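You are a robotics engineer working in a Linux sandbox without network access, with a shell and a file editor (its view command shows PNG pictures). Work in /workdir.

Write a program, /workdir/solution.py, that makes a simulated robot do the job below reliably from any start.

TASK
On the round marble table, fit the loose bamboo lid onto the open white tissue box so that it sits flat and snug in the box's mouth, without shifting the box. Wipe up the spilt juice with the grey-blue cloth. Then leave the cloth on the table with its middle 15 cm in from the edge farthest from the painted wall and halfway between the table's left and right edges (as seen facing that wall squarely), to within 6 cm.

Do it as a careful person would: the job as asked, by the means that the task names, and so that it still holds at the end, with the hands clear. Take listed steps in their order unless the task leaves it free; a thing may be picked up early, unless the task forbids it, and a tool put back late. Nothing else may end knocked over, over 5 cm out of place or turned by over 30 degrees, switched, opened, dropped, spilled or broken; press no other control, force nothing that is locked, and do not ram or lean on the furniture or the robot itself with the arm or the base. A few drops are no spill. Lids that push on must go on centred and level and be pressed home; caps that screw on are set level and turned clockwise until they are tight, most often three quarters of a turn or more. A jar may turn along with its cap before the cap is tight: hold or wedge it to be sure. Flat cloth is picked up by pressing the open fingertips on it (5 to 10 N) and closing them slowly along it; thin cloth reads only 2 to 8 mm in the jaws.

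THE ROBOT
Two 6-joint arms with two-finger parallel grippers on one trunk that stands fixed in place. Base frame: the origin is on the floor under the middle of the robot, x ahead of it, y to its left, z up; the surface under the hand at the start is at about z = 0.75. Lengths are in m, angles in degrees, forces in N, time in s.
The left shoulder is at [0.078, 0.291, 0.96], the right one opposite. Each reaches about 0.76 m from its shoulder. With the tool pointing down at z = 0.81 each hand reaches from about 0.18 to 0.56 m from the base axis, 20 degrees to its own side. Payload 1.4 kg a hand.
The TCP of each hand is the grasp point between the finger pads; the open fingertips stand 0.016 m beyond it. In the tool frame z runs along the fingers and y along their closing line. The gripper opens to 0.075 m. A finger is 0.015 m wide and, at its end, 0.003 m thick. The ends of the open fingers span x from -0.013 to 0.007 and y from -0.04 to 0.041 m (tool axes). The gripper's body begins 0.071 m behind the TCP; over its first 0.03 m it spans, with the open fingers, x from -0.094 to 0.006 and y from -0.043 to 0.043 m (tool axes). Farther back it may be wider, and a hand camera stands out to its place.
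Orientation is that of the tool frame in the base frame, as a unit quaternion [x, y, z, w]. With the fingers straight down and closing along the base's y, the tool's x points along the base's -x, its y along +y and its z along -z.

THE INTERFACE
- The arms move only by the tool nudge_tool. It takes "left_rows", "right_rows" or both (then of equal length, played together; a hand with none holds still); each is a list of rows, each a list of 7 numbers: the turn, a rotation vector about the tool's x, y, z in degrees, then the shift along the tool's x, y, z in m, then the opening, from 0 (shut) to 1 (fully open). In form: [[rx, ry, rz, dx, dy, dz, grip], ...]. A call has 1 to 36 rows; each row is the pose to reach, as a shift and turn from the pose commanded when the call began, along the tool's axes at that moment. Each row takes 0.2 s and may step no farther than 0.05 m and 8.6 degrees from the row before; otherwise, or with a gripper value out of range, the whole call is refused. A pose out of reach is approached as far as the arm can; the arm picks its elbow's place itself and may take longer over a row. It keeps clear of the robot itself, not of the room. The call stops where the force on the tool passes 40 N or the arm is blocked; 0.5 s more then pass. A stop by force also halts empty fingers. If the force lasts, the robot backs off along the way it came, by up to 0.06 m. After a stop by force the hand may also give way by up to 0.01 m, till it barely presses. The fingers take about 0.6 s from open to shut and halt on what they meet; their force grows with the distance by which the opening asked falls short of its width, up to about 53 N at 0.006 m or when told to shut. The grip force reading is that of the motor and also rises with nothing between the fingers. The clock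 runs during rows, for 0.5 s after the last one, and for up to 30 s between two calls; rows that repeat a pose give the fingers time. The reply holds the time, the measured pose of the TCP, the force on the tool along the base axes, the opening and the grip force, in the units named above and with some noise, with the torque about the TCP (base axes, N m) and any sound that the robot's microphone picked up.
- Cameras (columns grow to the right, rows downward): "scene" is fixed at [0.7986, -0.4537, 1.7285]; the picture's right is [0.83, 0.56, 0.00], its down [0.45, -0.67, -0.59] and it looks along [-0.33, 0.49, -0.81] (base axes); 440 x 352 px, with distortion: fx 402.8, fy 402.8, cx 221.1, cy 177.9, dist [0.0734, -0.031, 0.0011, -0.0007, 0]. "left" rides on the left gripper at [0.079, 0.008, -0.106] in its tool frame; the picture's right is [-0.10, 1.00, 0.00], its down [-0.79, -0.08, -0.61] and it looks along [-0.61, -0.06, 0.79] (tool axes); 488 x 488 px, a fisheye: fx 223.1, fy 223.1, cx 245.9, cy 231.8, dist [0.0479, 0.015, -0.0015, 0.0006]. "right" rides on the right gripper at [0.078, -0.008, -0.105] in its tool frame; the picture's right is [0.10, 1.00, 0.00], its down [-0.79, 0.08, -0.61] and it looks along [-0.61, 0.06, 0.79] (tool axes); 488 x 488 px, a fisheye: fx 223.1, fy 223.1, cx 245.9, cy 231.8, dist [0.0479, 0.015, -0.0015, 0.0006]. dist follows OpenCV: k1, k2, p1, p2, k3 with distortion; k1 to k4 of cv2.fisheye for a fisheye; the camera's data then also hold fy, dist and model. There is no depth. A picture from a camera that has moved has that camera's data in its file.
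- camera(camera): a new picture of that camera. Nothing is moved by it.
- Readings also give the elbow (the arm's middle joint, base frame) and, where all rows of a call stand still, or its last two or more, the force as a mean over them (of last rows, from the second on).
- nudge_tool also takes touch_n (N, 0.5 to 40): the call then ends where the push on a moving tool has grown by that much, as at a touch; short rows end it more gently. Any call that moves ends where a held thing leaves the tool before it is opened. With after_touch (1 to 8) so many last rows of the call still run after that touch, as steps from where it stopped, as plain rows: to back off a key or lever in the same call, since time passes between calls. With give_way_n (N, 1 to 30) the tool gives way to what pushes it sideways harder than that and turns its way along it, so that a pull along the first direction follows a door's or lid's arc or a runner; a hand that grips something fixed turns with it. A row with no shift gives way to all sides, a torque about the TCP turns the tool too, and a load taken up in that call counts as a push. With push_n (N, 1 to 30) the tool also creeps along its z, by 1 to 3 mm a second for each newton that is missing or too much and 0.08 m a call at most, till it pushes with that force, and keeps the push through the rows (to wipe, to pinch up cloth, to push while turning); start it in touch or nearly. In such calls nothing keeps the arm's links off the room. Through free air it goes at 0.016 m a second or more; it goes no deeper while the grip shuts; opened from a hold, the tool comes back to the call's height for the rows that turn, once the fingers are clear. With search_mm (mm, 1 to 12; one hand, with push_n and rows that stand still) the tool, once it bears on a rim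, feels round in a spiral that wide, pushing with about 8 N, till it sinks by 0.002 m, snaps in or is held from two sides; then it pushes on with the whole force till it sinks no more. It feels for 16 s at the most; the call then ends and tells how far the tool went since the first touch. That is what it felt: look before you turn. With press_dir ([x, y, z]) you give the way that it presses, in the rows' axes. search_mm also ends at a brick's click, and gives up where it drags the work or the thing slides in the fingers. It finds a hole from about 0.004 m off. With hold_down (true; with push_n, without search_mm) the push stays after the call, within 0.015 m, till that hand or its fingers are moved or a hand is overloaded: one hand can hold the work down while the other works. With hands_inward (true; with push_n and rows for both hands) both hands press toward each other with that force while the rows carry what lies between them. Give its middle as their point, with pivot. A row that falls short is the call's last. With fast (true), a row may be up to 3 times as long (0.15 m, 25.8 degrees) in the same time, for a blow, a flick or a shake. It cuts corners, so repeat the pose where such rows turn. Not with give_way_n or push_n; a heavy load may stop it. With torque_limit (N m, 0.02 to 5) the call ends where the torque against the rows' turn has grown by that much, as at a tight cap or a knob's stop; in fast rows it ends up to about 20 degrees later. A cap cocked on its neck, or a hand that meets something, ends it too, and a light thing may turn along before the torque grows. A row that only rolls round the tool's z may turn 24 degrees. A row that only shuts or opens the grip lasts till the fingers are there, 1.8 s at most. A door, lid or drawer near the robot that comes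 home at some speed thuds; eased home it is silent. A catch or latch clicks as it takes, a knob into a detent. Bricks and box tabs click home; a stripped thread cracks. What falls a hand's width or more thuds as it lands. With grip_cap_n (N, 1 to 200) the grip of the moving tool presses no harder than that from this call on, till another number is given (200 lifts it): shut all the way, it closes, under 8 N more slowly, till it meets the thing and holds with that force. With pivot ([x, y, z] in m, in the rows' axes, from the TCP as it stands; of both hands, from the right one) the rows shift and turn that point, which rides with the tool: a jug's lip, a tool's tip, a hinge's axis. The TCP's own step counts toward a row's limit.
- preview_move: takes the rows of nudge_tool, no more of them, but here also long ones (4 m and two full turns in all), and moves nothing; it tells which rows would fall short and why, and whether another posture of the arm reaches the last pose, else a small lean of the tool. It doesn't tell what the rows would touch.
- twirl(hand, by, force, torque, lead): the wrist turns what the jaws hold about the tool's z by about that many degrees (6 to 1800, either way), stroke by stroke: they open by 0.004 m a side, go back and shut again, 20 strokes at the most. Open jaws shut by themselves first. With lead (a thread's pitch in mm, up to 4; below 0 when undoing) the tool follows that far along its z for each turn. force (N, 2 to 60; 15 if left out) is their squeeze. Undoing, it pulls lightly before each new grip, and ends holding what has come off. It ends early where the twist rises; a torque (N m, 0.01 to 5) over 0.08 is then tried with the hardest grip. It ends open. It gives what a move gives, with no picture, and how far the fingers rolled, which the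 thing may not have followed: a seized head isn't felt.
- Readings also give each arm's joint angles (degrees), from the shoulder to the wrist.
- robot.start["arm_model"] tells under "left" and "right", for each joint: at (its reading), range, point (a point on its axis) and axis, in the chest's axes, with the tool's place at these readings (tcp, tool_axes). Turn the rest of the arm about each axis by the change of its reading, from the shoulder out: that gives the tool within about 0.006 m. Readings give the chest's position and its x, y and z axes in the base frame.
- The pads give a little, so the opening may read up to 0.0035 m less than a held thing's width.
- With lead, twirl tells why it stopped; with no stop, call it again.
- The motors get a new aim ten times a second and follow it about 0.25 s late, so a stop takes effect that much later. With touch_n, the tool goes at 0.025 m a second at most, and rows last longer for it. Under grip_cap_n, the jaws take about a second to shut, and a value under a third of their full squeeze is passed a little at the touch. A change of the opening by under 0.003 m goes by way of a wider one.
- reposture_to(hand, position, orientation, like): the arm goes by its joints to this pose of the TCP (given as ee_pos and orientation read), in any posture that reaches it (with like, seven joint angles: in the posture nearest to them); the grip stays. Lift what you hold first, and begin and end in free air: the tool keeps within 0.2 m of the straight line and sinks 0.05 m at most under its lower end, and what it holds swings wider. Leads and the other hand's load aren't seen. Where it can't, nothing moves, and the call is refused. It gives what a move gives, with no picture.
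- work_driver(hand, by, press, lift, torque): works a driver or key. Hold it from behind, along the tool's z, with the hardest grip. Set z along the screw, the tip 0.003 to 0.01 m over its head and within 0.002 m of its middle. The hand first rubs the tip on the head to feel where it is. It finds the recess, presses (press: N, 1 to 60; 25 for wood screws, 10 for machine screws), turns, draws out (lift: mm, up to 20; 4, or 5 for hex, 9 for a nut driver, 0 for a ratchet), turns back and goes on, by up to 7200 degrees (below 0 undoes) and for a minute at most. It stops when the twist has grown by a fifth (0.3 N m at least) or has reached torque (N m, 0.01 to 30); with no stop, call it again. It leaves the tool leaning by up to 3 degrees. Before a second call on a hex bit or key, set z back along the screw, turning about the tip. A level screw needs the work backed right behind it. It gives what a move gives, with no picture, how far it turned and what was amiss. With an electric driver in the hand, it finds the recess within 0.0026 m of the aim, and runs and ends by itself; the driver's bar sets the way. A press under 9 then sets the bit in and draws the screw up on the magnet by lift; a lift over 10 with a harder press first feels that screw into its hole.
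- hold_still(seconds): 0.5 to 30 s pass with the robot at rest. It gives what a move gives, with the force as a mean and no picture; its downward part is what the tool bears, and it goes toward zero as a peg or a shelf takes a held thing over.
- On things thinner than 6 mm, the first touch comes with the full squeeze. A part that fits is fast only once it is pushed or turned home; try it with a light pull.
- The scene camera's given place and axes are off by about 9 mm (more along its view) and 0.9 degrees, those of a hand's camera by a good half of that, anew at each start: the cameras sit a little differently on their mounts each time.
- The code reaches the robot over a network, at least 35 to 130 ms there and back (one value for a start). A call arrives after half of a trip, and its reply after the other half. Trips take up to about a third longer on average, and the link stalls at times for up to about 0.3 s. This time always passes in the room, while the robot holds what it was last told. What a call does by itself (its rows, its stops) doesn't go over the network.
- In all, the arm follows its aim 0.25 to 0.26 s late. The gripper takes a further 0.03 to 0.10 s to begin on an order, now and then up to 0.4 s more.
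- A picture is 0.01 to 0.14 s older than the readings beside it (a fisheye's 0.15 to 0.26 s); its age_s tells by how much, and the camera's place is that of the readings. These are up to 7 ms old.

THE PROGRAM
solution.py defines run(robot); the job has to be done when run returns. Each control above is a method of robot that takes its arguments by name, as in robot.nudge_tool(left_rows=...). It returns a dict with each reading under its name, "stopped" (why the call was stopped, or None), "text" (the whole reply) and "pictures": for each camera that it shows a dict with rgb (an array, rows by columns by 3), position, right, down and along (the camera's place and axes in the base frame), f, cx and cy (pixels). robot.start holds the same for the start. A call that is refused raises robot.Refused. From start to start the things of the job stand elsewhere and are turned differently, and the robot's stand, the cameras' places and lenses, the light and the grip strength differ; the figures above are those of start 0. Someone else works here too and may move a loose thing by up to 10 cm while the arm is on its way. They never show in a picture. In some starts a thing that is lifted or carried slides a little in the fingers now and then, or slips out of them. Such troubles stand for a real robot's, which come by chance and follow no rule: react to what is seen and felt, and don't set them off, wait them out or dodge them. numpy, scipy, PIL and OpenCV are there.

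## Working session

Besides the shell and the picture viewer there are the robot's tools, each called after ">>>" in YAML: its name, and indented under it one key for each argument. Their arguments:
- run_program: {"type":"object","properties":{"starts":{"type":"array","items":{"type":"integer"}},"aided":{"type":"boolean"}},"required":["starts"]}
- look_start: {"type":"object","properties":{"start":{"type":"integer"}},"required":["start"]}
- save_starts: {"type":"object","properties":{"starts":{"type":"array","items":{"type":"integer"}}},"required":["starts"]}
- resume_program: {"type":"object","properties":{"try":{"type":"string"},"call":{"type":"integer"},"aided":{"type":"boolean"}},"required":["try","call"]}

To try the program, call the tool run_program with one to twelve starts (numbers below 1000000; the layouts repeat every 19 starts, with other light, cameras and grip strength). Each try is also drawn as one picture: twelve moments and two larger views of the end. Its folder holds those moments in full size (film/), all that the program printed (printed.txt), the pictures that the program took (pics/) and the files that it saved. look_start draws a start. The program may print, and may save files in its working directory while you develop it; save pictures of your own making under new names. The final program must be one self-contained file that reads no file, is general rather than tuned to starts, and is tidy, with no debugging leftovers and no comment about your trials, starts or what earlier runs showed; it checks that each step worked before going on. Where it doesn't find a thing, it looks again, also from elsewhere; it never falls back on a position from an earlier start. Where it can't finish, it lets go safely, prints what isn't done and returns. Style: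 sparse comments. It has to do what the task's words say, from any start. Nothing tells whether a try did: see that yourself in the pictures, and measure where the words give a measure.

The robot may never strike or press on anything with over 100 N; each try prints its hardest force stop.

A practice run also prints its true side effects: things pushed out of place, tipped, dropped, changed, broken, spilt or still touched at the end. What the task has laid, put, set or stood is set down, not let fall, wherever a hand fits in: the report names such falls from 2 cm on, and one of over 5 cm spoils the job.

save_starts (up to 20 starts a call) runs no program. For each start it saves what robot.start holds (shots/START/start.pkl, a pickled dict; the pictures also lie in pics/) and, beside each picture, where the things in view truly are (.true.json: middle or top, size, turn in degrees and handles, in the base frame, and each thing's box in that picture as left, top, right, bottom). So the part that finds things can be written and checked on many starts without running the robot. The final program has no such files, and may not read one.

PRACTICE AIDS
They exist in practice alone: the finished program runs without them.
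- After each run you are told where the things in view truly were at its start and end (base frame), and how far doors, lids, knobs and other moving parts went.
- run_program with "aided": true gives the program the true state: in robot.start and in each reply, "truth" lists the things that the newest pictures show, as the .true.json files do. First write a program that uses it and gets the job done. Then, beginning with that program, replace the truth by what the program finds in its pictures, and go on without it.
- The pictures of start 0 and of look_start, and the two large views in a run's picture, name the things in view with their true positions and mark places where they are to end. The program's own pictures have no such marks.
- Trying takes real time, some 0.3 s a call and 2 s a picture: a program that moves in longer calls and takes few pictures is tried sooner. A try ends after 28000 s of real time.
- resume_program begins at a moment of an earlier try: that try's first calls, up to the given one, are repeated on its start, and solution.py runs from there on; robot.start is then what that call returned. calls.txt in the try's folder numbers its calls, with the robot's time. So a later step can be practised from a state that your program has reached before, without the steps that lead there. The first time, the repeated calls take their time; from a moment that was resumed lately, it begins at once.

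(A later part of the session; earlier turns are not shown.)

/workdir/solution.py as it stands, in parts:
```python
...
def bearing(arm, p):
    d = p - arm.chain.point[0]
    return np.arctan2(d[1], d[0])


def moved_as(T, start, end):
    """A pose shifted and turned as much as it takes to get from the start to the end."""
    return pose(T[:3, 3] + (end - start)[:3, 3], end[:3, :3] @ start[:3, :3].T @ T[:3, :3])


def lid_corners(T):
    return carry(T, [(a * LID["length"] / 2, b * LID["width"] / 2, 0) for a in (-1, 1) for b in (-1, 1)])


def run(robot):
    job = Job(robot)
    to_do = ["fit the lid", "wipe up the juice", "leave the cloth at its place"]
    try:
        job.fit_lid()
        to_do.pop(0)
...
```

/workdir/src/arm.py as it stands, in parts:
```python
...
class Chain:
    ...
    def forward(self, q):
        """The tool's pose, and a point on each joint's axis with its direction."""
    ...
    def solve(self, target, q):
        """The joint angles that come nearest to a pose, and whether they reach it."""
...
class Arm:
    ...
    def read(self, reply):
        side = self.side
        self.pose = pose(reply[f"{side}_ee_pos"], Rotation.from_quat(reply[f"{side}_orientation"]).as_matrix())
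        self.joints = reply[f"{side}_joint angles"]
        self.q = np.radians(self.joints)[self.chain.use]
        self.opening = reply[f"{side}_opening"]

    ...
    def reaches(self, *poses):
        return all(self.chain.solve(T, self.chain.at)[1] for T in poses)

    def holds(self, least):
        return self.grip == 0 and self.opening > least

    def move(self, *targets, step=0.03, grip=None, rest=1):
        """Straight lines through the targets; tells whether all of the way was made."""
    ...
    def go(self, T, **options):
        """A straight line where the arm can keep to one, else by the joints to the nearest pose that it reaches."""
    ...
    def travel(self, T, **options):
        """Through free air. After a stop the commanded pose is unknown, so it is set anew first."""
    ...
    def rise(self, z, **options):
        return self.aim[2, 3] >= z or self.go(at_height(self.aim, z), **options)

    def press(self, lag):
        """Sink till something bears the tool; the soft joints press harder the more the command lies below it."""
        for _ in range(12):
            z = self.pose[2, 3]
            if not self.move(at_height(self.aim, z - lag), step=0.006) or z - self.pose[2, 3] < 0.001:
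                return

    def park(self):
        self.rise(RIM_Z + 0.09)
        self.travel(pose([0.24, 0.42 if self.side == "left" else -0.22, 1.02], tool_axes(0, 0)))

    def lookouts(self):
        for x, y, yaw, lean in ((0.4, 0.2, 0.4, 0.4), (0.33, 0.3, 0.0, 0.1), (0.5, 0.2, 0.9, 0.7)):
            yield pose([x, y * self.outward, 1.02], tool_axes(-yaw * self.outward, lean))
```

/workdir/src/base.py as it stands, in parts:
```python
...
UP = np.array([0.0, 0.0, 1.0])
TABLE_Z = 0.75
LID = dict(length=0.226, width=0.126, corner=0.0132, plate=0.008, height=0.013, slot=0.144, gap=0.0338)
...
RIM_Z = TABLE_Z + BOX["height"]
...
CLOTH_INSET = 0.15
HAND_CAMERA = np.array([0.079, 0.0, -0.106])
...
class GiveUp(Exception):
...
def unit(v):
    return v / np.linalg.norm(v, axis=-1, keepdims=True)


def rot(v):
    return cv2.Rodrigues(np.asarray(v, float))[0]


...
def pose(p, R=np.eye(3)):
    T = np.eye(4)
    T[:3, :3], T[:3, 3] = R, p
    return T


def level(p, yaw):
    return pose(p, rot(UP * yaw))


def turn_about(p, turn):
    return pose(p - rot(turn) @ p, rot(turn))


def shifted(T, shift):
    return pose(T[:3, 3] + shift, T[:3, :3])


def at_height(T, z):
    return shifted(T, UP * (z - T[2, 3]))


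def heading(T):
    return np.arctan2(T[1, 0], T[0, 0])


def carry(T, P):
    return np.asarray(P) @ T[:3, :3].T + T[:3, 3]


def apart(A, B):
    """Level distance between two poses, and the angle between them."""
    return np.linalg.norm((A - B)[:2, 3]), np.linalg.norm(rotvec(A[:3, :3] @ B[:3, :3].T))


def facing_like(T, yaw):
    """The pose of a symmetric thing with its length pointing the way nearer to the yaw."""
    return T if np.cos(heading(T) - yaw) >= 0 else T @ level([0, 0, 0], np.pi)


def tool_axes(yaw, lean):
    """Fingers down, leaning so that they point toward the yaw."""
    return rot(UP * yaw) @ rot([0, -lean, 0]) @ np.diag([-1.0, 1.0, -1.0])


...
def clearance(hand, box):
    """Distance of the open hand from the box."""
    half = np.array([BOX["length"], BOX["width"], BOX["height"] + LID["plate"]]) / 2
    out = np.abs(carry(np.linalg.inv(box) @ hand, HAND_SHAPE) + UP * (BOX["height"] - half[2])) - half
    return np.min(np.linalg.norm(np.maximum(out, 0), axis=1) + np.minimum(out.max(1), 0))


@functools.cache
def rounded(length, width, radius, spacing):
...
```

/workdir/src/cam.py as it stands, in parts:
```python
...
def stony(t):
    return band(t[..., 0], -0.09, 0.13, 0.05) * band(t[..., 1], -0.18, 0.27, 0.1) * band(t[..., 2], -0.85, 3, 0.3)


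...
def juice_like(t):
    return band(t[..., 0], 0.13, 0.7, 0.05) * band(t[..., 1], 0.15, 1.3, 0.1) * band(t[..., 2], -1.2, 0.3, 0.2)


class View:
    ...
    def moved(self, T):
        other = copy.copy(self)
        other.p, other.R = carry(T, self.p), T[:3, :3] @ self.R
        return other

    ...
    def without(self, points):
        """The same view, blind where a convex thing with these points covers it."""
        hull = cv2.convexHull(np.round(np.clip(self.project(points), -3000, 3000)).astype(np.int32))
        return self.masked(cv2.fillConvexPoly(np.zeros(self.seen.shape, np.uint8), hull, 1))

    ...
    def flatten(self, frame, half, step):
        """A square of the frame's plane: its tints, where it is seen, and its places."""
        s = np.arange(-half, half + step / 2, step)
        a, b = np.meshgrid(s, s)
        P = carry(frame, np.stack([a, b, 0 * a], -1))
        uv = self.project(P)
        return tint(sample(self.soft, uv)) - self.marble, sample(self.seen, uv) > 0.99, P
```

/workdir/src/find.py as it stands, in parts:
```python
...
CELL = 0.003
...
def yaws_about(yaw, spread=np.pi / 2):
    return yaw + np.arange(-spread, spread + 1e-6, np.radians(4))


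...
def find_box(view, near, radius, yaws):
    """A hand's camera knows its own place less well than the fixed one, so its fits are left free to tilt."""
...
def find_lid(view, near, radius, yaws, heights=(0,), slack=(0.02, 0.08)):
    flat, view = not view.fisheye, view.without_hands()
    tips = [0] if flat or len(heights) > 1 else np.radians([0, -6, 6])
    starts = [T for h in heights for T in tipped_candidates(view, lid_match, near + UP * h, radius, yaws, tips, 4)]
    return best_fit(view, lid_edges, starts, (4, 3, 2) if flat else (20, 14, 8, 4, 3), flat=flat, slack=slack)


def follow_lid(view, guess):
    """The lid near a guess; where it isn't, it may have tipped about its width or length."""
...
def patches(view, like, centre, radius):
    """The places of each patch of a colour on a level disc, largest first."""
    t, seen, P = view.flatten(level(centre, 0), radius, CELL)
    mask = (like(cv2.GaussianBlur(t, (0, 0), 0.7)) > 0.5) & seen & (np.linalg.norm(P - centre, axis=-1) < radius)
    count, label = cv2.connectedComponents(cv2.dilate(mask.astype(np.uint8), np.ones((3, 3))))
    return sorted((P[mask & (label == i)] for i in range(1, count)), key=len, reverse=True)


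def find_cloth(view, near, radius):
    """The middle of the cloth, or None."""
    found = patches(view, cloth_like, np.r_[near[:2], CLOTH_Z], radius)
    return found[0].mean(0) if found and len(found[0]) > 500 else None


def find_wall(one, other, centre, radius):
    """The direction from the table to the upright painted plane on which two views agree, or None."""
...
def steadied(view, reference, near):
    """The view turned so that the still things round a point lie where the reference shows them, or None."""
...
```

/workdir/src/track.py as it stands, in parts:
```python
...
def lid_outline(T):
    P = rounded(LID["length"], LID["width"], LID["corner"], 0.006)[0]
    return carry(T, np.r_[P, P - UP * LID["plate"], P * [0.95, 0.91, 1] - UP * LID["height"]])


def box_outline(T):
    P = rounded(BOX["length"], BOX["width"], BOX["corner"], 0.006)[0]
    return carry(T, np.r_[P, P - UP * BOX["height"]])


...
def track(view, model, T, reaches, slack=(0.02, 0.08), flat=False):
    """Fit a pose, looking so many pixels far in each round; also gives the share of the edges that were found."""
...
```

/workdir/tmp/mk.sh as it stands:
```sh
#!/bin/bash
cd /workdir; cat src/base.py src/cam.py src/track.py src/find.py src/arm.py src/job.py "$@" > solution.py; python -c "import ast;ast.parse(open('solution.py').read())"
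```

```bash
cd /workdir; cp src/job.py tmp/job_v1.py; cat > src/job.py <<'E'


class Workplace:
    """The arms, the fixed camera, and where the table and the box are."""

    def __init__(self, robot):
        self.robot = robot
        self.left, self.right = Arm(robot, "left"), Arm(robot, "right")
        self.scene_fix = np.eye(4)
        self.centre = self.radius = self.box = None

    def scene(self):
        return View(self.robot.camera(camera="scene")["pictures"]["scene"]).moved(self.scene_fix)

    def search(self, what, find, arms):
        """Look with the fixed camera, again with the arms out of the way, then from several places with the hands."""
        def views():
            yield self.scene()
            for arm in arms:
                arm.park()
            yield self.scene()
            for arm in arms:
                for spot in arm.lookouts():
                    arm.travel(spot)
                    yield arm.look()
                arm.park()

        for view in views():
            found = find(view)
            if found is not None:
                return found
        raise GiveUp(f"{what} wasn't found")

    def find_table(self):
        self.centre, self.radius = self.search("the table", find_table, (self.right, self.left))


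class Watch:
    """The right hand's camera at rest beside the box. Its views are placed so that they show the box at work.box."""

    def __init__(self, work):
        self.work, self.arm = work, work.right
        self.reference = self.fix = None
        self.rim_felt = False

    def set_up(self):
        def spot(view):
            T, share = find_box(view, np.r_[work.centre[:2], RIM_Z], work.radius - 0.04, yaws_about(0))
            return T if share > 0.55 else None

        work, arm = self.work, self.arm
        for _ in range(3):
            T = work.search("the box", spot, (arm,))
            work.box = facing_like(level([*T[:2, 3], RIM_Z], heading(T)), work.left.bearing(T))
            for distance, least in ((0.33, 0.42), (0.24, 0.55), (0.24, 0.55)):
                arm.travel(self.viewpoint(distance), grip=0)
                arm.settle()
                before = work.box
                if not self.measure(least):
                    break
                if distance < 0.3 and apart(before, work.box)[0] < 0.03 and self.look() is not None:
                    return
            arm.park()
        raise GiveUp("the box couldn't be made out from the hand")

    def viewpoint(self, distance):
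        """Beside the box's far half and pointing past its end, to leave room for the other hand."""
        options = itertools.product(range(5), range(5), (0, -1, 1, -2))
        for farther, flatter, aside in sorted(options, key=lambda o: o[0] + 0.8 * o[1] + 3 * abs(o[2])):
            around = np.radians(-68 + 15 * aside)
            eye = np.r_[(distance + 0.02 * farther) * np.array([np.cos(around), np.sin(around)]), 0.16]
            R = tool_axes(around + np.radians(160), np.radians(35 + 5 * flatter))
            T = self.work.box @ pose(eye - R @ HAND_CAMERA, R)
            if self.arm.reaches(T):
                return T
        raise GiveUp("the box is out of reach")

    def measure(self, least):
        work, view = self.work, self.arm.look()
        for radius, spread in ((0.12, 0.14), (0.18, 0.7)):
            seen, share = find_box(view, work.box[:3, 3], radius, yaws_about(heading(work.box), spread))
            if share > least:
                hand = self.arm.pose[:3, 3]
                upright = rot(UP * heading(seen)) @ seen[:3, :3].T
                work.box = level([*(hand + upright @ (seen[:3, 3] - hand))[:2], RIM_Z], heading(seen))
                self.fix = work.box @ np.linalg.inv(seen)
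                self.reference, self.rim_felt = view.moved(self.fix), False
                return True
        return False

    def look(self):
        """A new view, or None if the camera has moved too much."""
        return steadied(self.arm.look().moved(self.fix), self.reference, self.work.box[:3, 3])

    def lid(self, guess, view=None):
        view = view or self.look()
        if view is None:
            return None
        seen, share = follow_lid(view, guess)
        if share < 0.62:
            seen, share = find_lid(view, guess[:3, 3], 0.08, yaws_about(heading(guess), 0.35), (-0.02, 0, 0.02))
        return facing_like(seen, heading(guess)) if share > 0.55 else None

    def box_stayed(self, view, lid):
        cover = lid_outline(lid)
        then, now = (track(v.without(cover), filled_box_edges, self.work.box, (6, 4, 3, 2), flat=True)
                     for v in (self.reference, view))
        return now[1] > 0.65 * then[1] and apart(now[0], then[0])[0] < 0.003

    def feel_rim(self, lid):
        """The lid lying across the rim shows its plane better than its own faint edges do. Gives the correction."""
        rim = lid @ pose(-UP * LID["height"])
        fix = level([*rim[:2, 3], RIM_Z], heading(rim)) @ np.linalg.inv(rim)
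        if abs(rim[2, 3] - RIM_Z) > 0.008 or apart(fix, np.eye(4))[1] > 0.05:
            return np.eye(4)
        view, box = self.reference.moved(fix), fix @ self.work.box
        sight = box[:3, 3] - view.p
        box = level(view.p + sight * (RIM_Z - view.p[2]) / sight[2], heading(box))
        self.work.box = track(view, box_edges, box, (5, 4, 3, 2), flat=True)[0]
        self.reference, self.fix, self.rim_felt = view, fix @ self.fix, True
        return fix

    def is_seated(self, lid):
        """On the rim, the lid's plug would hold one corner or more 5 mm higher."""
        if lid is None or not self.rim_felt:
            return False
        heights = lid_corners(lid)[:, 2] - RIM_Z - LID["plate"]
        return -0.004 < heights.min() and heights.max() < 0.0025 and apart(lid, self.work.box)[0] < 0.01


class LidJob:
    def __init__(self, work):
        self.work, self.arm, self.watch = work, work.left, Watch(work)
        self.good_grip = self.picked_at = self.run_up = None

    def do(self):
        """Gives a view from beside the box, in the frame of the seated lid."""
        work, arm = self.work, self.arm
        self.watch.set_up()
        for _ in range(8):
            held = self.pick(work.search("the lid", self.spot, (arm,)))
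            if held is not None and self.seat(held):
                arm.move(shifted(arm.aim, UP * 0.045), step=0.008)
            self.let_go()
            view = self.watch.look()
            if view is None:
                self.watch.set_up()
                continue
            lid, share = follow_lid(view, shifted(work.box, UP * LID["plate"]))
            if share > 0.6 and self.watch.is_seated(lid):
                return view.moved(np.linalg.inv(lid))
        raise GiveUp("the lid wouldn't go into the mouth")

    def spot(self, view):
        """The lid on the table or, once it has been lifted, on or against the box; else None."""
        work = self.work
        near = np.r_[work.centre[:2], TABLE_Z + LID["height"]]
        side = self.watch.look() if self.picked_at is not None else None
        if side is not None:
            T, share = find_lid(side, work.box[:3, 3], 0.18, yaws_about(0), (0.012, -0.02, -0.045), (0.03, 0.4))
            if share > 0.65 and not lies_on_table(T):
                return T
        T, share = find_lid(view, near, work.radius, yaws_about(0))
        if share < 0.8:
            box, box_share = find_box(view, work.box[:3, 3], 0.1, yaws_about(heading(work.box), 0.14))
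            if box_share > 0.5:
                T, share = find_lid(view.without(box_outline(box)), near, work.radius, yaws_about(0))
        return level([*T[:2, 3], near[2]], heading(T)) if share > 0.6 else None

    def plan_grip(self, lid):
        """One finger in the slot, one at a long edge. Gives the lid's pose, facing as gripped, and the tool's in it."""
        arm, box, options = self.arm, self.work.box, []
        for half, side, lean in itertools.product((0, 1), (-1, 1), (30, 35, 40, 45)):
            T = lid @ level([0, 0, 0], half * np.pi)
            grip = pose([-0.035, side * 0.04, 0.004], tool_axes(0, np.radians(lean)))
            room = clearance(T @ grip, box) if T[2, 3] < RIM_Z - 0.01 else 1.0
            if room > 0.003 and np.cos(heading(T) - arm.bearing(T)) > -0.3:
                options.append((lean + 4 * side + 1500 * max(0.0, 0.025 - room), T, grip))
        options.sort(key=lambda option: option[0])
        for spare in (0.012, 0.0, -0.012):
            for _, T, grip in options:
                over_box = shifted(box @ grip, [spare, 0, 0])
                if arm.reaches(T @ grip, over_box, shifted(over_box, UP * 0.065)):
                    return T, grip
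        raise GiveUp("the lid can't be reached where it lies")

    def pick(self, lid):
        """Lift the lid; gives its pose in the tool's frame, or None."""
        arm = self.arm
        for _ in range(4):
            lid, grip = self.plan_grip(lid)
            above = max(TABLE_Z + 0.14, lid[2, 3] + 0.075)
            arm.rise(above)
            arm.travel(at_height(lid @ grip, above), grip=1.0)
            view = arm.look()
            seen, share = follow_lid(view, lid)
            if share < 0.7:
                seen, share = find_lid(view, lid[:3, 3], 0.18, yaws_about(heading(lid)))
            if share < 0.55:
                return None
            seen = facing_like(seen, heading(lid))
            far, turned = apart(seen, lid)
            on_table = lies_on_table(seen)
            lid = level([*seen[:2, 3], TABLE_Z + LID["height"]], heading(seen)) if on_table else seen
            if far > 0.04 or turned > 0.25:
                continue
            if not on_table and self.good_grip is not None:
                grip = at_height(grip, self.good_grip[2, 3] + 0.001)
            seen = self.straddle(seen, grip, on_table)
            if seen is not None:
                break
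        else:
            return None
        held = self.in_hand(np.linalg.inv(arm.pose) @ seen) if self.close() else None
        if held is None:
            arm.move(grip=1.0, rest=3)
            return None
        if on_table:
            self.good_grip, self.picked_at = np.linalg.inv(held), arm.pose
        lifted = arm.rise(RIM_Z + 0.08, step=0.02)
        return self.in_hand(held) if lifted and arm.holds(0.02) else None

    def straddle(self, seen, grip, on_table):
        """Lower the open fingers round the strip beside the slot; gives the lid as then seen, or None."""
        arm = self.arm
        for height in (0.04, 0.0) if on_table else (0.04, 0.02, 0.0, 0.0):
            target = shifted(seen @ grip, UP * height)
            if height < 0.04:
                target = moved_as(arm.aim, arm.pose, target)
            if on_table:
                target = at_height(target, TABLE_Z + 0.019 + height)
            if not arm.go(target, step=0.012):
                return None
            if on_table and height == 0:
                arm.touch_down()
            before = seen
            seen, share = follow_lid(arm.look(), seen)
            if share < 0.55 or apart(seen, before)[0] > 0.02:
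                return None
        miss = (np.linalg.inv(seen) @ arm.pose - grip)[:3, 3]
        return seen if miss[2] < (0.011 if on_table else 0.005) and abs(miss[0]) < 0.02 and abs(miss[1]) < 0.012 else None

    def close(self):
        strip = (LID["width"] - LID["gap"]) / 2
        return self.arm.move(grip=0, rest=5) and abs(self.arm.opening - strip) < 0.005

    def in_hand(self, guess):
        arm = self.arm
        seen, share = follow_lid(arm.look(), arm.pose @ guess)
        return np.linalg.inv(arm.pose) @ seen if share > 0.5 else None

    def seat(self, held):
        """Lay the lid askew on the rim to learn its plane, then lower it into the mouth. Ends with loose fingers."""
        work, arm, watch = self.work, self.arm, self.watch
        lid = self.bring_over(held)
        askew = -0.17 * np.sign(np.linalg.inv(held)[1, 3])
        aim, bias = arm.aim, np.zeros(3)
        for _ in range(7):
            felt = watch.rim_felt
            goal = shifted(work.box, bias) if felt else work.box @ level([0, 0, 0], askew)
            lid = self.line_up(lid, aim, goal, 0.0011 if felt else 0.004)
            if lid is None:
                return False
            aim = arm.aim
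            arm.move(shifted(aim, UP * (RIM_Z + 0.009 - lid[2, 3])), step=0.004)
            arm.move(grip=0.83, rest=4)
            lying = watch.lid(at_height(lid, RIM_Z + 0.011))
            if lying is None or apart(lying, lid)[0] > 0.012:
                return False
            if watch.is_seated(lying):
                return True
            if felt:
                # The side that stays high rests on the rim, so the mouth lies the other way.
                downhill = lying[:3, 2] * [1, 1, 0]
                downhill /= max(np.linalg.norm(downhill), 0.01)
                bias += downhill * max(0.0, (lying - goal)[:3, 3] @ downhill + 0.002)
            else:
                lid = watch.feel_rim(lying) @ lid
            if not self.close():
                arm.move(grip=0.83, rest=3)
                return False
            arm.move(shifted(arm.aim, UP * 0.03), step=0.008)
        return False

    def bring_over(self, held):
        """Carry the lid to well over the box, which is measured anew if it has been moved; gives the lid's pose."""
        work, arm, watch = self.work, self.arm, self.watch
        for _ in range(3):
            guess = shifted(work.box, UP * 0.07)
            arm.travel(guess @ np.linalg.inv(held), step=0.025)
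            if not arm.holds(0.02):
                return None
            view = watch.look()
            lid = view and watch.lid(guess, view)
            if lid is not None and watch.box_stayed(view, lid):
                self.run_up = arm.run_up(shifted(work.box, UP * 0.02) @ np.linalg.inv(held))
                return lid
            arm.park()
            watch.set_up()
        return None

    def line_up(self, lid, aim, goal, slack):
        """From a command and where it put the lid, bring that just over a goal; gives its pose, or None."""
        def miss():
            return np.abs(lid_corners(lid) - lid_corners(at_height(goal, lid[2, 3])))

        arm = self.arm
        for _ in range(12):
            if lid is None:
                break
            spare = 1.5 * max(0.0, miss()[:, 2].max() - 0.002) + 0.004 * (lid[2, 3] > RIM_Z + 0.05)
            guess = at_height(goal, RIM_Z + min(0.021 + spare, 0.055))
            if not arm.come_down(guess @ np.linalg.inv(lid) @ aim, self.run_up):
                break
            lid, aim = self.watch.lid(guess) if arm.holds(0.02) else None, arm.aim
            if lid is not None and lid[2, 3] < RIM_Z + 0.03:
                if (miss() / [1, 1, 1.5]).max() < slack:
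                    return lid
                slack += 0.0002
        return None

    def let_go(self):
        """Lay the lid back where it was picked up, if it is still held, and withdraw."""
        arm = self.arm
        if arm.holds(0.02) and self.picked_at is not None:
            arm.rise(RIM_Z + 0.08)
            arm.travel(at_height(self.picked_at, RIM_Z + 0.08))
            arm.go(shifted(self.picked_at, UP * 0.01), step=0.015)
            arm.touch_down()
        if arm.grip == 0:
            arm.move(grip=0.83, rest=3)
        arm.park()


class ClothJob:
    def __init__(self, work):
        self.work, self.arm = work, work.right
        self.goal = self.spill = None

    def survey(self, side_view):
        """With the lid's place known from the hands, true up the fixed camera; then find the wall and the spill."""
        def closed_box(view):
            T, share = find_lid(view, top, 0.12, yaws_about(heading(work.box), 0.3))
            return (view, T) if share > 0.55 else None

        def wall(view):
            found = closed_box(view)
            return found and find_wall(view, side_view.moved(found[1]), work.centre, work.radius)

        def spill(view):
            lid = closed_box(view)
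            view = view.without(box_outline(lid[1])) if lid else view
            found = patches(view, juice_like, work.centre, work.radius - 0.015)
            return found[0] if found and len(found[0]) > 40 else None

        work = self.work
        arms, top = (work.right, work.left), work.box[:3, 3] + UP * LID["plate"]
        self.arm.park()
        view, lid = work.search("the closed box", closed_box, arms)
        if not view.fisheye:
            work.scene_fix = turn_about(view.p, np.cross(unit(lid[:3, 3] - view.p), unit(top - view.p)))
        work.find_table()
        self.goal = work.centre - (work.radius - CLOTH_INSET) * work.search("the painted wall", wall, arms)
        self.spill = work.search("the spill", spill, arms)

    def spot(self):
        work = self.work
        return work.search("the cloth", lambda view: find_cloth(view, work.centre, work.radius + 0.03), (self.arm,))

    def axes_for(self, cloth):
        spots = (cloth, self.spill.mean(0), self.goal)
        for lean, yaw in itertools.product((0.0, 0.25, 0.5), (0.3, -0.2, 0.8, -0.7)):
            poses = [pose([*p[:2], z], tool_axes(yaw, lean)) for p in spots for z in (TABLE_Z + 0.02, TABLE_Z + 0.15)]
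            if min(clearance(T, self.work.box) for T in poses) > 0.02 and self.arm.reaches(*poses):
                return tool_axes(yaw, lean)
        raise GiveUp("the cloth can't be reached where it lies")

    def take(self):
        """Pinch the cloth at its middle and raise it a little."""
        arm, cloth = self.arm, None
        for attempt in range(8):
            if cloth is None:
                arm.move(grip=1.0, rest=2)
                arm.park()
                cloth = self.spot()
            R = self.axes_for(cloth)
            arm.rise(TABLE_Z + 0.15)
            for height in (0.15, 0.075):
                arm.travel(pose([*cloth[:2], TABLE_Z + height], R), grip=1.0)
                before, cloth = cloth, find_cloth(arm.look(), cloth, 0.25)
                if cloth is None or np.linalg.norm(cloth - before) > 0.04:
                    break
            else:
                arm.move(pose([*cloth[:2], TABLE_Z + 0.025], R), step=0.012)
                arm.press(0.018 + 0.001 * attempt)
                for grip in (0.8, 0.6, 0.4, 0.2, 0):
                    arm.move(grip=grip, rest=1 + 2 * (grip == 0))
                arm.move(shifted(arm.aim, UP * 0.035), step=0.01)
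                if arm.holds(0.0015):
                    return
                cloth = None
        raise GiveUp("the cloth couldn't be picked up")

    def slide(self, *spots, lift=0.045, step=0.02):
        """Carry the cloth so low that it stays spread; tells whether it is still held."""
        arm = self.arm
        z = arm.aim[2, 3] if lift is None else TABLE_Z + lift
        made = arm.move(at_height(arm.aim, z), *(pose([*p[:2], z], arm.aim[:3, :3]) for p in spots), step=step)
        return made and arm.holds(0.0015)

    def wipe(self):
        arm, juice, rounds = self.arm, self.spill, 0
        for _ in range(10):
            if not arm.holds(0.0015):
                self.take()
            middle = juice.mean(0)
            if not self.slide(middle, lift=0.06):
                continue
            arm.press(0.018)
            if not self.slide(*self.strokes(juice), middle, lift=None, step=0.015):
                continue
            aside = self.spill.mean(0) + 0.2 * rot(UP * 0.7) @ unit(self.work.centre - self.spill.mean(0))
            if not self.slide(aside, lift=None):
                continue
            rounds += 1
            left_over = self.juice_left()
            if left_over is not None and not len(left_over) and rounds > 1:
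                return
            juice = self.spill if left_over is None else np.r_[self.spill, left_over]
        raise GiveUp("juice is left on the table")

    def strokes(self, juice):
        """To and fro over the juice, keeping the fingers on the table."""
        work, middle = self.work, juice.mean(0)
        half = np.linalg.norm(juice - middle, axis=1).max()
        along = self.arm.aim[:3, 1] * [1, 1, 0]
        across = np.cross(UP, along)
        lanes = np.linspace(-1, 1, 2 + int(half / 0.02)) * 0.8 * half
        for k, lane in enumerate(lanes):
            for end in (-1, 1)[::1 - 2 * (k % 2)]:
                out = middle + lane * across + end * (half + 0.025) * along - work.centre
                yield work.centre + out * min(1.0, (work.radius - 0.04) / np.linalg.norm(out))

    def juice_left(self):
        """The places round the spill that still show juice, or None if no camera sees the bare table there."""
        work, middle = self.work, self.spill.mean(0)
        half = np.linalg.norm(self.spill - middle, axis=1).max()
        for look in (work.scene, self.arm.look):
            view = look()
            t, seen, P = view.flatten(level(middle, 0), half, CELL)
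            shown = seen & ((stony(t) + juice_like(t) > 0.4) | (t[..., 2] > 0.2))
            if shown[np.linalg.norm(P - middle, axis=-1) < half].mean() > 0.9:
                found = [p for p in patches(view, juice_like, middle, half + 0.06)
                         if len(p) > 1 and np.linalg.norm(p - work.centre, axis=1).max() < work.radius - 0.015]
                return np.concatenate(found) if found else np.zeros((0, 3))
        return None

    def leave(self):
        """Gives how far the cloth ends from its place."""
        offset = np.zeros(3)
        for attempt in range(5):
            if not self.arm.holds(0.0015):
                self.take()
            carried = self.slide(self.goal + offset)
            self.let_go()
            miss = (self.goal - self.spot()) * [1, 1, 0]
            if np.linalg.norm(miss) < (0.03 if attempt < 3 else 0.045):
                return np.linalg.norm(miss)
            if carried:
                offset += 0.5 * miss * min(1.0, 0.05 / np.linalg.norm(miss))
        raise GiveUp("the cloth doesn't lie at its place")

    def let_go(self):
        arm = self.arm
        if arm.holds(0.0015):
            arm.press(0.011)
        arm.move(grip=1.0, rest=4)
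        arm.park()


def run(robot):
    work = Workplace(robot)
    lid, cloth = LidJob(work), ClothJob(work)
    to_do = ["fit the lid", "wipe up the juice", "leave the cloth at its place"]
    try:
        work.find_table()
        side_view = lid.do()
        to_do.pop(0)
        cloth.survey(side_view)
        cloth.wipe()
        to_do.pop(0)
        miss = cloth.leave()
        print(f"Done: the lid is seated, the juice is gone and the cloth lies {100 * miss:.1f} cm from its place.")
    except (GiveUp, robot.Refused) as reason:
        print(f"Stopped, as {reason}. Not done: {'; '.join(to_do)}.")
        lid.let_go()
        cloth.let_go()
E
python - <<'E'
s=open('/workdir/src/arm.py').read()
s=s.replace('''    def holds(self, least):''','''    def bearing(self, T):
        d = T[:3, 3] - self.chain.point[0]
        return np.arctan2(d[1], d[0])

    def holds(self, least):''')
s=s.replace('''    def park(self):''','''    def touch_down(self):
        self.press(0.01)
        self.move(at_height(self.aim, self.pose[2, 3] + 0.002))

    def settle(self):
        for _ in range(5):
            before = self.pose
            self.move(rest=3)
            if np.abs(before - self.pose).max() < 0.002:
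                return

    def run_up(self, T):
        """Joint offsets from which to come down on a pose, so that friction holds each joint back alike each time."""
        q = self.chain.solve(T, self.q)[0]
        up = self.chain.solve(shifted(T, UP * 0.025), q)[0] - q
        return np.where(up < 0, -1, 1) * np.maximum(np.abs(up), np.radians([0.8, 2.0, 2.0, 1.5, 1.2, 1.2]))

    def come_down(self, T, run_up):
        chain = self.chain
        start = chain.forward(np.clip(chain.solve(T, self.q)[0] + run_up, chain.lo, chain.hi))[0]
        return self.go(start, step=0.02, rest=0) and self.go(T, step=0.004)

    def park(self):''')
open('/workdir/src/arm.py','w').write(s)
s=open('/workdir/src/base.py').read()
s=s.replace('''def heading(T):''','''def moved_as(T, start, end):
    """A pose shifted and turned as much as it takes to get from the start to the end."""
    return pose(T[:3, 3] + (end - start)[:3, 3], end[:3, :3] @ start[:3, :3].T @ T[:3, :3])


def heading(T):''')
s=s.replace('''@functools.cache''','''def lid_corners(T):
    return carry(T, [(a * LID["length"] / 2, b * LID["width"] / 2, 0) for a in (-1, 1) for b in (-1, 1)])


def lies_on_table(lid):
    return lid_corners(lid)[:, 2].max() < TABLE_Z + 0.055


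@functools.cache''')
open('/workdir/src/base.py','w').write(s)
E
cat > src/dbg.py <<'E'


np.set_printoptions(precision=4, suppress=True, linewidth=200)
SHOW = ['bamboo lid', 'tissue box']
def desc(T):
    return '%s yaw %.2f tilt %s' % ((T[:3, 3] * 1000).round(1), np.degrees(heading(T)), np.degrees(T[:2, 2]).round(2))
def fmt(x):
    if isinstance(x, np.ndarray):
        return desc(x) if x.shape == (4, 4) else str(x.round(4)) if x.size < 7 else 'n=%d %s' % (len(x), x.mean(0).round(3))
    if isinstance(x, (tuple, list)): return '(' + ', '.join(fmt(y) for y in x) + ')'
    if isinstance(x, float): return '%.3f' % x
    if isinstance(x, View): return 'view'
    return str(x)
def _log(owner, name):
    f = getattr(owner, name) if owner else globals()[name]
    def g(*a, **k):
        r = f(*a, **k)
        if owner is Watch and name == 'lid' and r is not None: print('    REL', desc(np.linalg.inv(a[0].work.box) @ r))
        elif owner is Watch and name == 'is_seated' and a[1] is not None: print('    SEATED', r, ((lid_corners(a[1])[:, 2] - RIM_Z) * 1000).round(1), desc(np.linalg.inv(a[0].work.box) @ a[1]))
        elif owner is Watch and name == 'feel_rim': print('    FELT', a[0].rim_felt, 'lid', desc(a[1]), 'box', desc(np.linalg.inv(r) @ a[0].work.box))
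        else: print('   ', name, fmt(r))
        return r
    setattr(owner, name, g) if owner else globals().__setitem__(name, g)
for _n in 'find_box find_lid follow_lid find_table find_cloth find_wall'.split(): _log(None, _n)
for _c, _ns in ((Watch, 'viewpoint lid box_stayed feel_rim is_seated'), (LidJob, 'spot plan_grip pick straddle seat'), (ClothJob, 'take juice_left')):
    for _n in _ns.split(): _log(_c, _n)
class Spy:
    def __init__(self, robot): self.r, self.n = robot, 0
    def __getattr__(self, name):
        f = getattr(self.r, name)
        if name not in ('nudge_tool', 'camera', 'reposture_to', 'hold_still'): return f
        def g(**k):
            r = f(**k); self.n += 1
            if name == 'camera':
                print('#%d look' % self.n, k['camera'], *['%s %s y%s t%s %s' % (t['name'][:5], t['centre'], t.get('yaw'), t.get('tilt'), t.get('foot_top_z', t.get('top_z'))) for t in r.get('truth', []) if t['name'] in SHOW])
            else:
                s = k.get('hand') or ('left' if 'left_rows' in k else 'right')
                extra = [l for l in r['text'].split('\n') if not l.startswith(('left_', 'right_', 'chest', 'time', 'stops so far')) and 'joints allow' not in l and l.strip()]
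                print('#%d t%.0f' % (self.n, r['time']), name[0], s[0], np.array(r[s + '_ee_pos']), 'F', r.get(s + '_mean force', r[s + '_contact_force']), 'op', r[s + '_opening'], r['stopped'] or '', ' | '.join(extra)[:300])
            return r
        return g
_survey = ClothJob.survey
def survey(self, v):
    SHOW[:] = ['microfibre cloth']; _survey(self, v); w = self.work; print('    SURVEY box', desc(w.box), 'centre', w.centre, w.radius, 'goal', self.goal, 'spill', fmt(self.spill))
ClothJob.survey = survey
_run = run
def run(robot):
    _run(Spy(robot))
    print('END')
E
tmp/mk.sh src/dbg.py
```

```text
(no output)
```

>>> run_program:
  starts: [6,11]
  aided: true

```text
start 6: the program ran to its end; ended at 174 s after 106 calls; force stops 0; side effects: none; picture: runs/016_start6/film.png
truly, at the start (base frame, m): bamboo lid middle [0.513, 0.217, 0.756], turned -142.0 degrees; mouth top [0.665, 0.043, 0.827], turned -45.0 degrees; microfibre cloth middle [0.373, -0.054, 0.757], its own corners [[0.456, -0.127, 0.772], [0.478, -0.122, 0.753], [0.477, -0.123, 0.757], [0.451, -0.126, 0.757]], 26% lying open; round marble table top [0.603, -0.033, 0.75], turned -45.0 degrees
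truly, at the end (base frame, m): bamboo lid middle [0.664, 0.043, 0.834], turned 136.0 degrees; mouth top [0.665, 0.043, 0.827], turned -45.0 degrees; microfibre cloth middle [0.433, -0.209, 0.765], its own corners [[0.523, -0.256, 0.753], [0.505, -0.156, 0.752], [0.508, -0.172, 0.751], [0.513, -0.253, 0.751]], 20% lying open; round marble table top [0.603, -0.033, 0.75], turned -45.0 degrees
.773 ] F [0.74, 0.37, 7.24] op 0.0292  
#74 t105 n r [ 0.3716 -0.0486  0.7735] F [0.9, 0.28, 7.33] op 0.0159  
#75 t106 n r [ 0.3714 -0.0486  0.7736] F [0.24, -0.08, 7.57] op 0.0111  
#76 t108 n r [ 0.3649 -0.0535  0.7837] F [-2.9, -2.8, -1.7] op 0.011  
    take None
#77 t112 n r [ 0.4733 -0.2905  0.8123] F [-4.5, -0.5, 0.7] op 0.011  
#78 t113 n r [ 0.4759 -0.2904  0.8011] F [0.0, 0.8, 2.0] op 0.011  
#79 t114 n r [ 0.4767 -0.2907  0.7904] F [1.0, 1.2, 2.5] op 0.011  
#80 t116 n r [ 0.4786 -0.2901  0.7847] F [-0.5, -0.1, 4.8] op 0.011  
#81 t116 n r [ 0.4808 -0.2906  0.7814] F [3.6, 0.4, 3.6] op 0.011  
#82 t117 n r [ 0.4812 -0.2907  0.7799] F [-0.3, 0.1, 6.4] op 0.011  
#83 t118 n r [ 0.4811 -0.2906  0.7794] F [-2.2, -0.3, 6.2] op 0.011  
#84 t126 n r [ 0.4946 -0.339   0.777 ] F [7.1, -2.9, 4.4] op 0.011  
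#85 t132 n r [ 0.4747 -0.3025  0.7774] F [-4.1, -3.3, 5.2] op 0.011  
#86 t135 n r [ 0.4368 -0.1066  0.7782] F [-3.7, -4.3, 6.6] op 0.011  
#87 look scene micro [0.441, -0.111, 0.767] yNone tNone 0.812
    juice_left []
#88 t138 n r [ 0.4747 -0.2905  0.8125] F [-4.7, -0.7, 0.1] op 0.011  
#89 t140 n r [ 0.4762 -0.2904  0.8001] F [-0.2, -0.3, 1.7] op 0.011  
#90 t141 n r [ 0.4771 -0.2905  0.7892] F [1.5, 1.1, 2.0] op 0.011  
#91 t142 n r [ 0.4795 -0.2906  0.7842] F [0.0, 0.1, 3.4] op 0.011  
#92 t143 n r [ 0.4815 -0.2898  0.7814] F [-0.2, 0.3, 4.9] op 0.011  
#93 t144 n r [ 0.4819 -0.2905  0.7806] F [-0.3, 0.2, 6.4] op 0.011  
#94 t152 n r [ 0.4924 -0.3386  0.7765] F [5.8, -2.6, 4.8] op 0.011  
#95 t158 n r [ 0.474  -0.3022  0.7767] F [-4.9, -2.6, 5.0] op 0.011  
#96 t161 n r [ 0.436  -0.1065  0.7778] F [-3.7, -4.4, 5.4] op 0.011  
#97 look scene micro [0.441, -0.113, 0.766] yNone tNone 0.811
    juice_left []
#98 t164 n r [ 0.4292 -0.2163  0.7909] F [3.9, 1.4, -1.8] op 0.011  
#99 t165 n r [ 0.4311 -0.2158  0.7855] F [0.0, -0.3, 1.2] op 0.011  
#100 t166 n r [ 0.4319 -0.2157  0.7817] F [-0.1, -0.4, 3.1] op 0.011  
#101 t167 n r [ 0.4326 -0.2154  0.7798] F [4.5, 1.4, 2.4] op 0.011  
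#102 t168 n r [ 0.4329 -0.2156  0.7794] F [0.0, 0.1, 4.1] op 0.011  
#103 t170 n r [ 0.4337 -0.2161  0.7758] F [0.14, 0.12, 2.47] op 0.0752  
#104 t172 n r [ 0.4286 -0.2175  0.9149] F [-0.2, 0.0, -1.4] op 0.0752  
#105 t174 n r [ 0.2418 -0.22    1.0197] F [3.2, -0.1, 2.1] op 0.0752  
#106 look scene micro [0.433, -0.209, 0.765] yNone tNone 0.804
    find_cloth [ 0.4386 -0.2186  0.768 ]
Done: the lid is seated, the juice is gone and the cloth lies 0.9 cm from its place.
END

start 11: the program ran to its end; ended at 199 s after 129 calls; force stops 0; side effects: none; picture: runs/016_start11/film.png
truly, at the start (base frame, m): bamboo lid middle [0.411, 0.286, 0.756], turned -28.0 degrees; mouth top [0.595, 0.113, 0.827], turned -45.0 degrees; microfibre cloth middle [0.303, 0.016, 0.757], its own corners [[0.385, -0.056, 0.772], [0.407, -0.051, 0.753], [0.406, -0.053, 0.757], [0.381, -0.056, 0.757]], 26% lying open; round marble table top [0.533, 0.038, 0.75], turned -45.0 degrees; tissue middle [0.592, 0.111, 0.818], its own corners [[0.497, 0.147, 0.818], [0.629, 0.016, 0.818], [0.629, 0.016, 0.819], [0.497, 0.147, 0.819]], 55% lying open; tissue stack middle [0.595, 0.113, 0.786], turned -45.0 degrees; tissue box middle [0.595, 0.113, 0.791], turned -45.0 degrees
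truly, at the end (base frame, m): bamboo lid middle [0.595, 0.113, 0.834], turned -45.0 degrees; mouth top [0.595, 0.113, 0.827], turned -45.0 degrees; microfibre cloth middle [0.356, -0.13, 0.765], its own corners [[0.444, -0.185, 0.755], [0.424, -0.068, 0.751], [0.42, -0.079, 0.751], [0.4, -0.103, 0.751]], 21% lying open; round marble table top [0.533, 0.038, 0.75], turned -45.0 degrees
p 0.0097  
#99 t160 n r [ 0.3764 -0.1292  0.7794] F [0.0, 0.5, 3.8] op 0.0097  
#100 t162 n r [ 0.3774 -0.131   0.7763] F [-0.77, -0.9, 4.18] op 0.075  
#101 t164 n r [ 0.3749 -0.1319  0.9158] F [1.3, -0.3, -1.7] op 0.0751  
#102 t166 n r [ 0.2422 -0.2182  1.0202] F [2.1, 1.9, 1.9] op 0.0751  
#103 look scene micro [0.374, -0.101, 0.764] yNone tNone 0.792
    find_cloth [ 0.4019 -0.1096  0.768 ]
#104 t168 n r [ 0.2421 -0.2182  1.0202] F [2.05, 1.76, 1.41] op 0.0751  
#105 t169 n r [ 0.2421 -0.2182  1.0202] F [1.85, 1.51, 1.66] op 0.0751  
#106 look scene micro [0.374, -0.101, 0.764] yNone tNone 0.792
    find_cloth [ 0.4016 -0.1097  0.768 ]
#107 t171 n r [ 0.3988 -0.1138  0.9032] F [-5.5, -3.0, 0.0] op 0.0751  
#108 look right micro [0.374, -0.101, 0.764] yNone tNone 0.792
    find_cloth [ 0.3798 -0.1164  0.768 ]
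#109 t172 n r [ 0.3811 -0.1171  0.8301] F [1.1, 0.2, 1.4] op 0.0751  
#110 look right micro [0.374, -0.101, 0.764] yNone tNone 0.792
    find_cloth [ 0.3787 -0.1141  0.768 ]
#111 t174 n r [ 0.3821 -0.1141  0.7806] F [0.1, -0.2, 0.9] op 0.0751  
#112 t176 n r [ 0.3824 -0.1135  0.7747] F [-1.2, -0.7, 4.4] op 0.075  
#113 t177 n r [ 0.3826 -0.1137  0.7739] F [-1.5, -2.2, 8.1] op 0.075  
#114 t178 n r [ 0.3821 -0.1096  0.7734] F [0.01, -0.29, 7.98] op 0.0597  
#115 t180 n r [ 0.3815 -0.1065  0.7731] F [-0.69, -0.05, 7.85] op 0.0447  
#116 t181 n r [ 0.3817 -0.1047  0.7728] F [-0.37, 0.67, 7.97] op 0.0295  
#117 t183 n r [ 0.3821 -0.1031  0.7742] F [0.47, 1.35, 8.15] op 0.0162  
#118 t185 n r [ 0.3819 -0.1019  0.7749] F [-1.02, 0.84, 8.62] op 0.0105  
#119 t186 n r [ 0.3762 -0.1114  0.7862] F [2.0, 2.2, -2.3] op 0.0105  
    take None
#120 t188 n r [ 0.3606 -0.137   0.7908] F [3.1, 1.5, -1.8] op 0.0105  
#121 t189 n r [ 0.3635 -0.1354  0.785 ] F [-1.2, 0.1, 1.8] op 0.0105  
#122 t190 n r [ 0.3637 -0.136   0.7821] F [-0.5, 0.8, 4.4] op 0.0105  
#123 t191 n r [ 0.3636 -0.137   0.7808] F [-0.1, 0.0, 4.5] op 0.0105  
#124 t192 n r [ 0.3634 -0.1373  0.7797] F [0.3, -0.5, 5.4] op 0.0105  
#125 t193 n r [ 0.3635 -0.1375  0.7794] F [-0.9, 0.5, 4.9] op 0.0105  
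#126 t195 n r [ 0.363  -0.138   0.7745] F [-0.11, -0.18, 2.94] op 0.075  
#127 t197 n r [ 0.3602 -0.1405  0.9172] F [-0.3, -0.3, -1.5] op 0.075  
#128 t199 n r [ 0.2424 -0.2197  1.0181] F [3.9, 1.3, 2.4] op 0.075  
#129 look scene micro [0.356, -0.13, 0.765] yNone tNone 0.801
    find_cloth [ 0.3815 -0.1363  0.768 ]
Done: the lid is seated, the juice is gone and the cloth lies 0.9 cm from its place.
END
```

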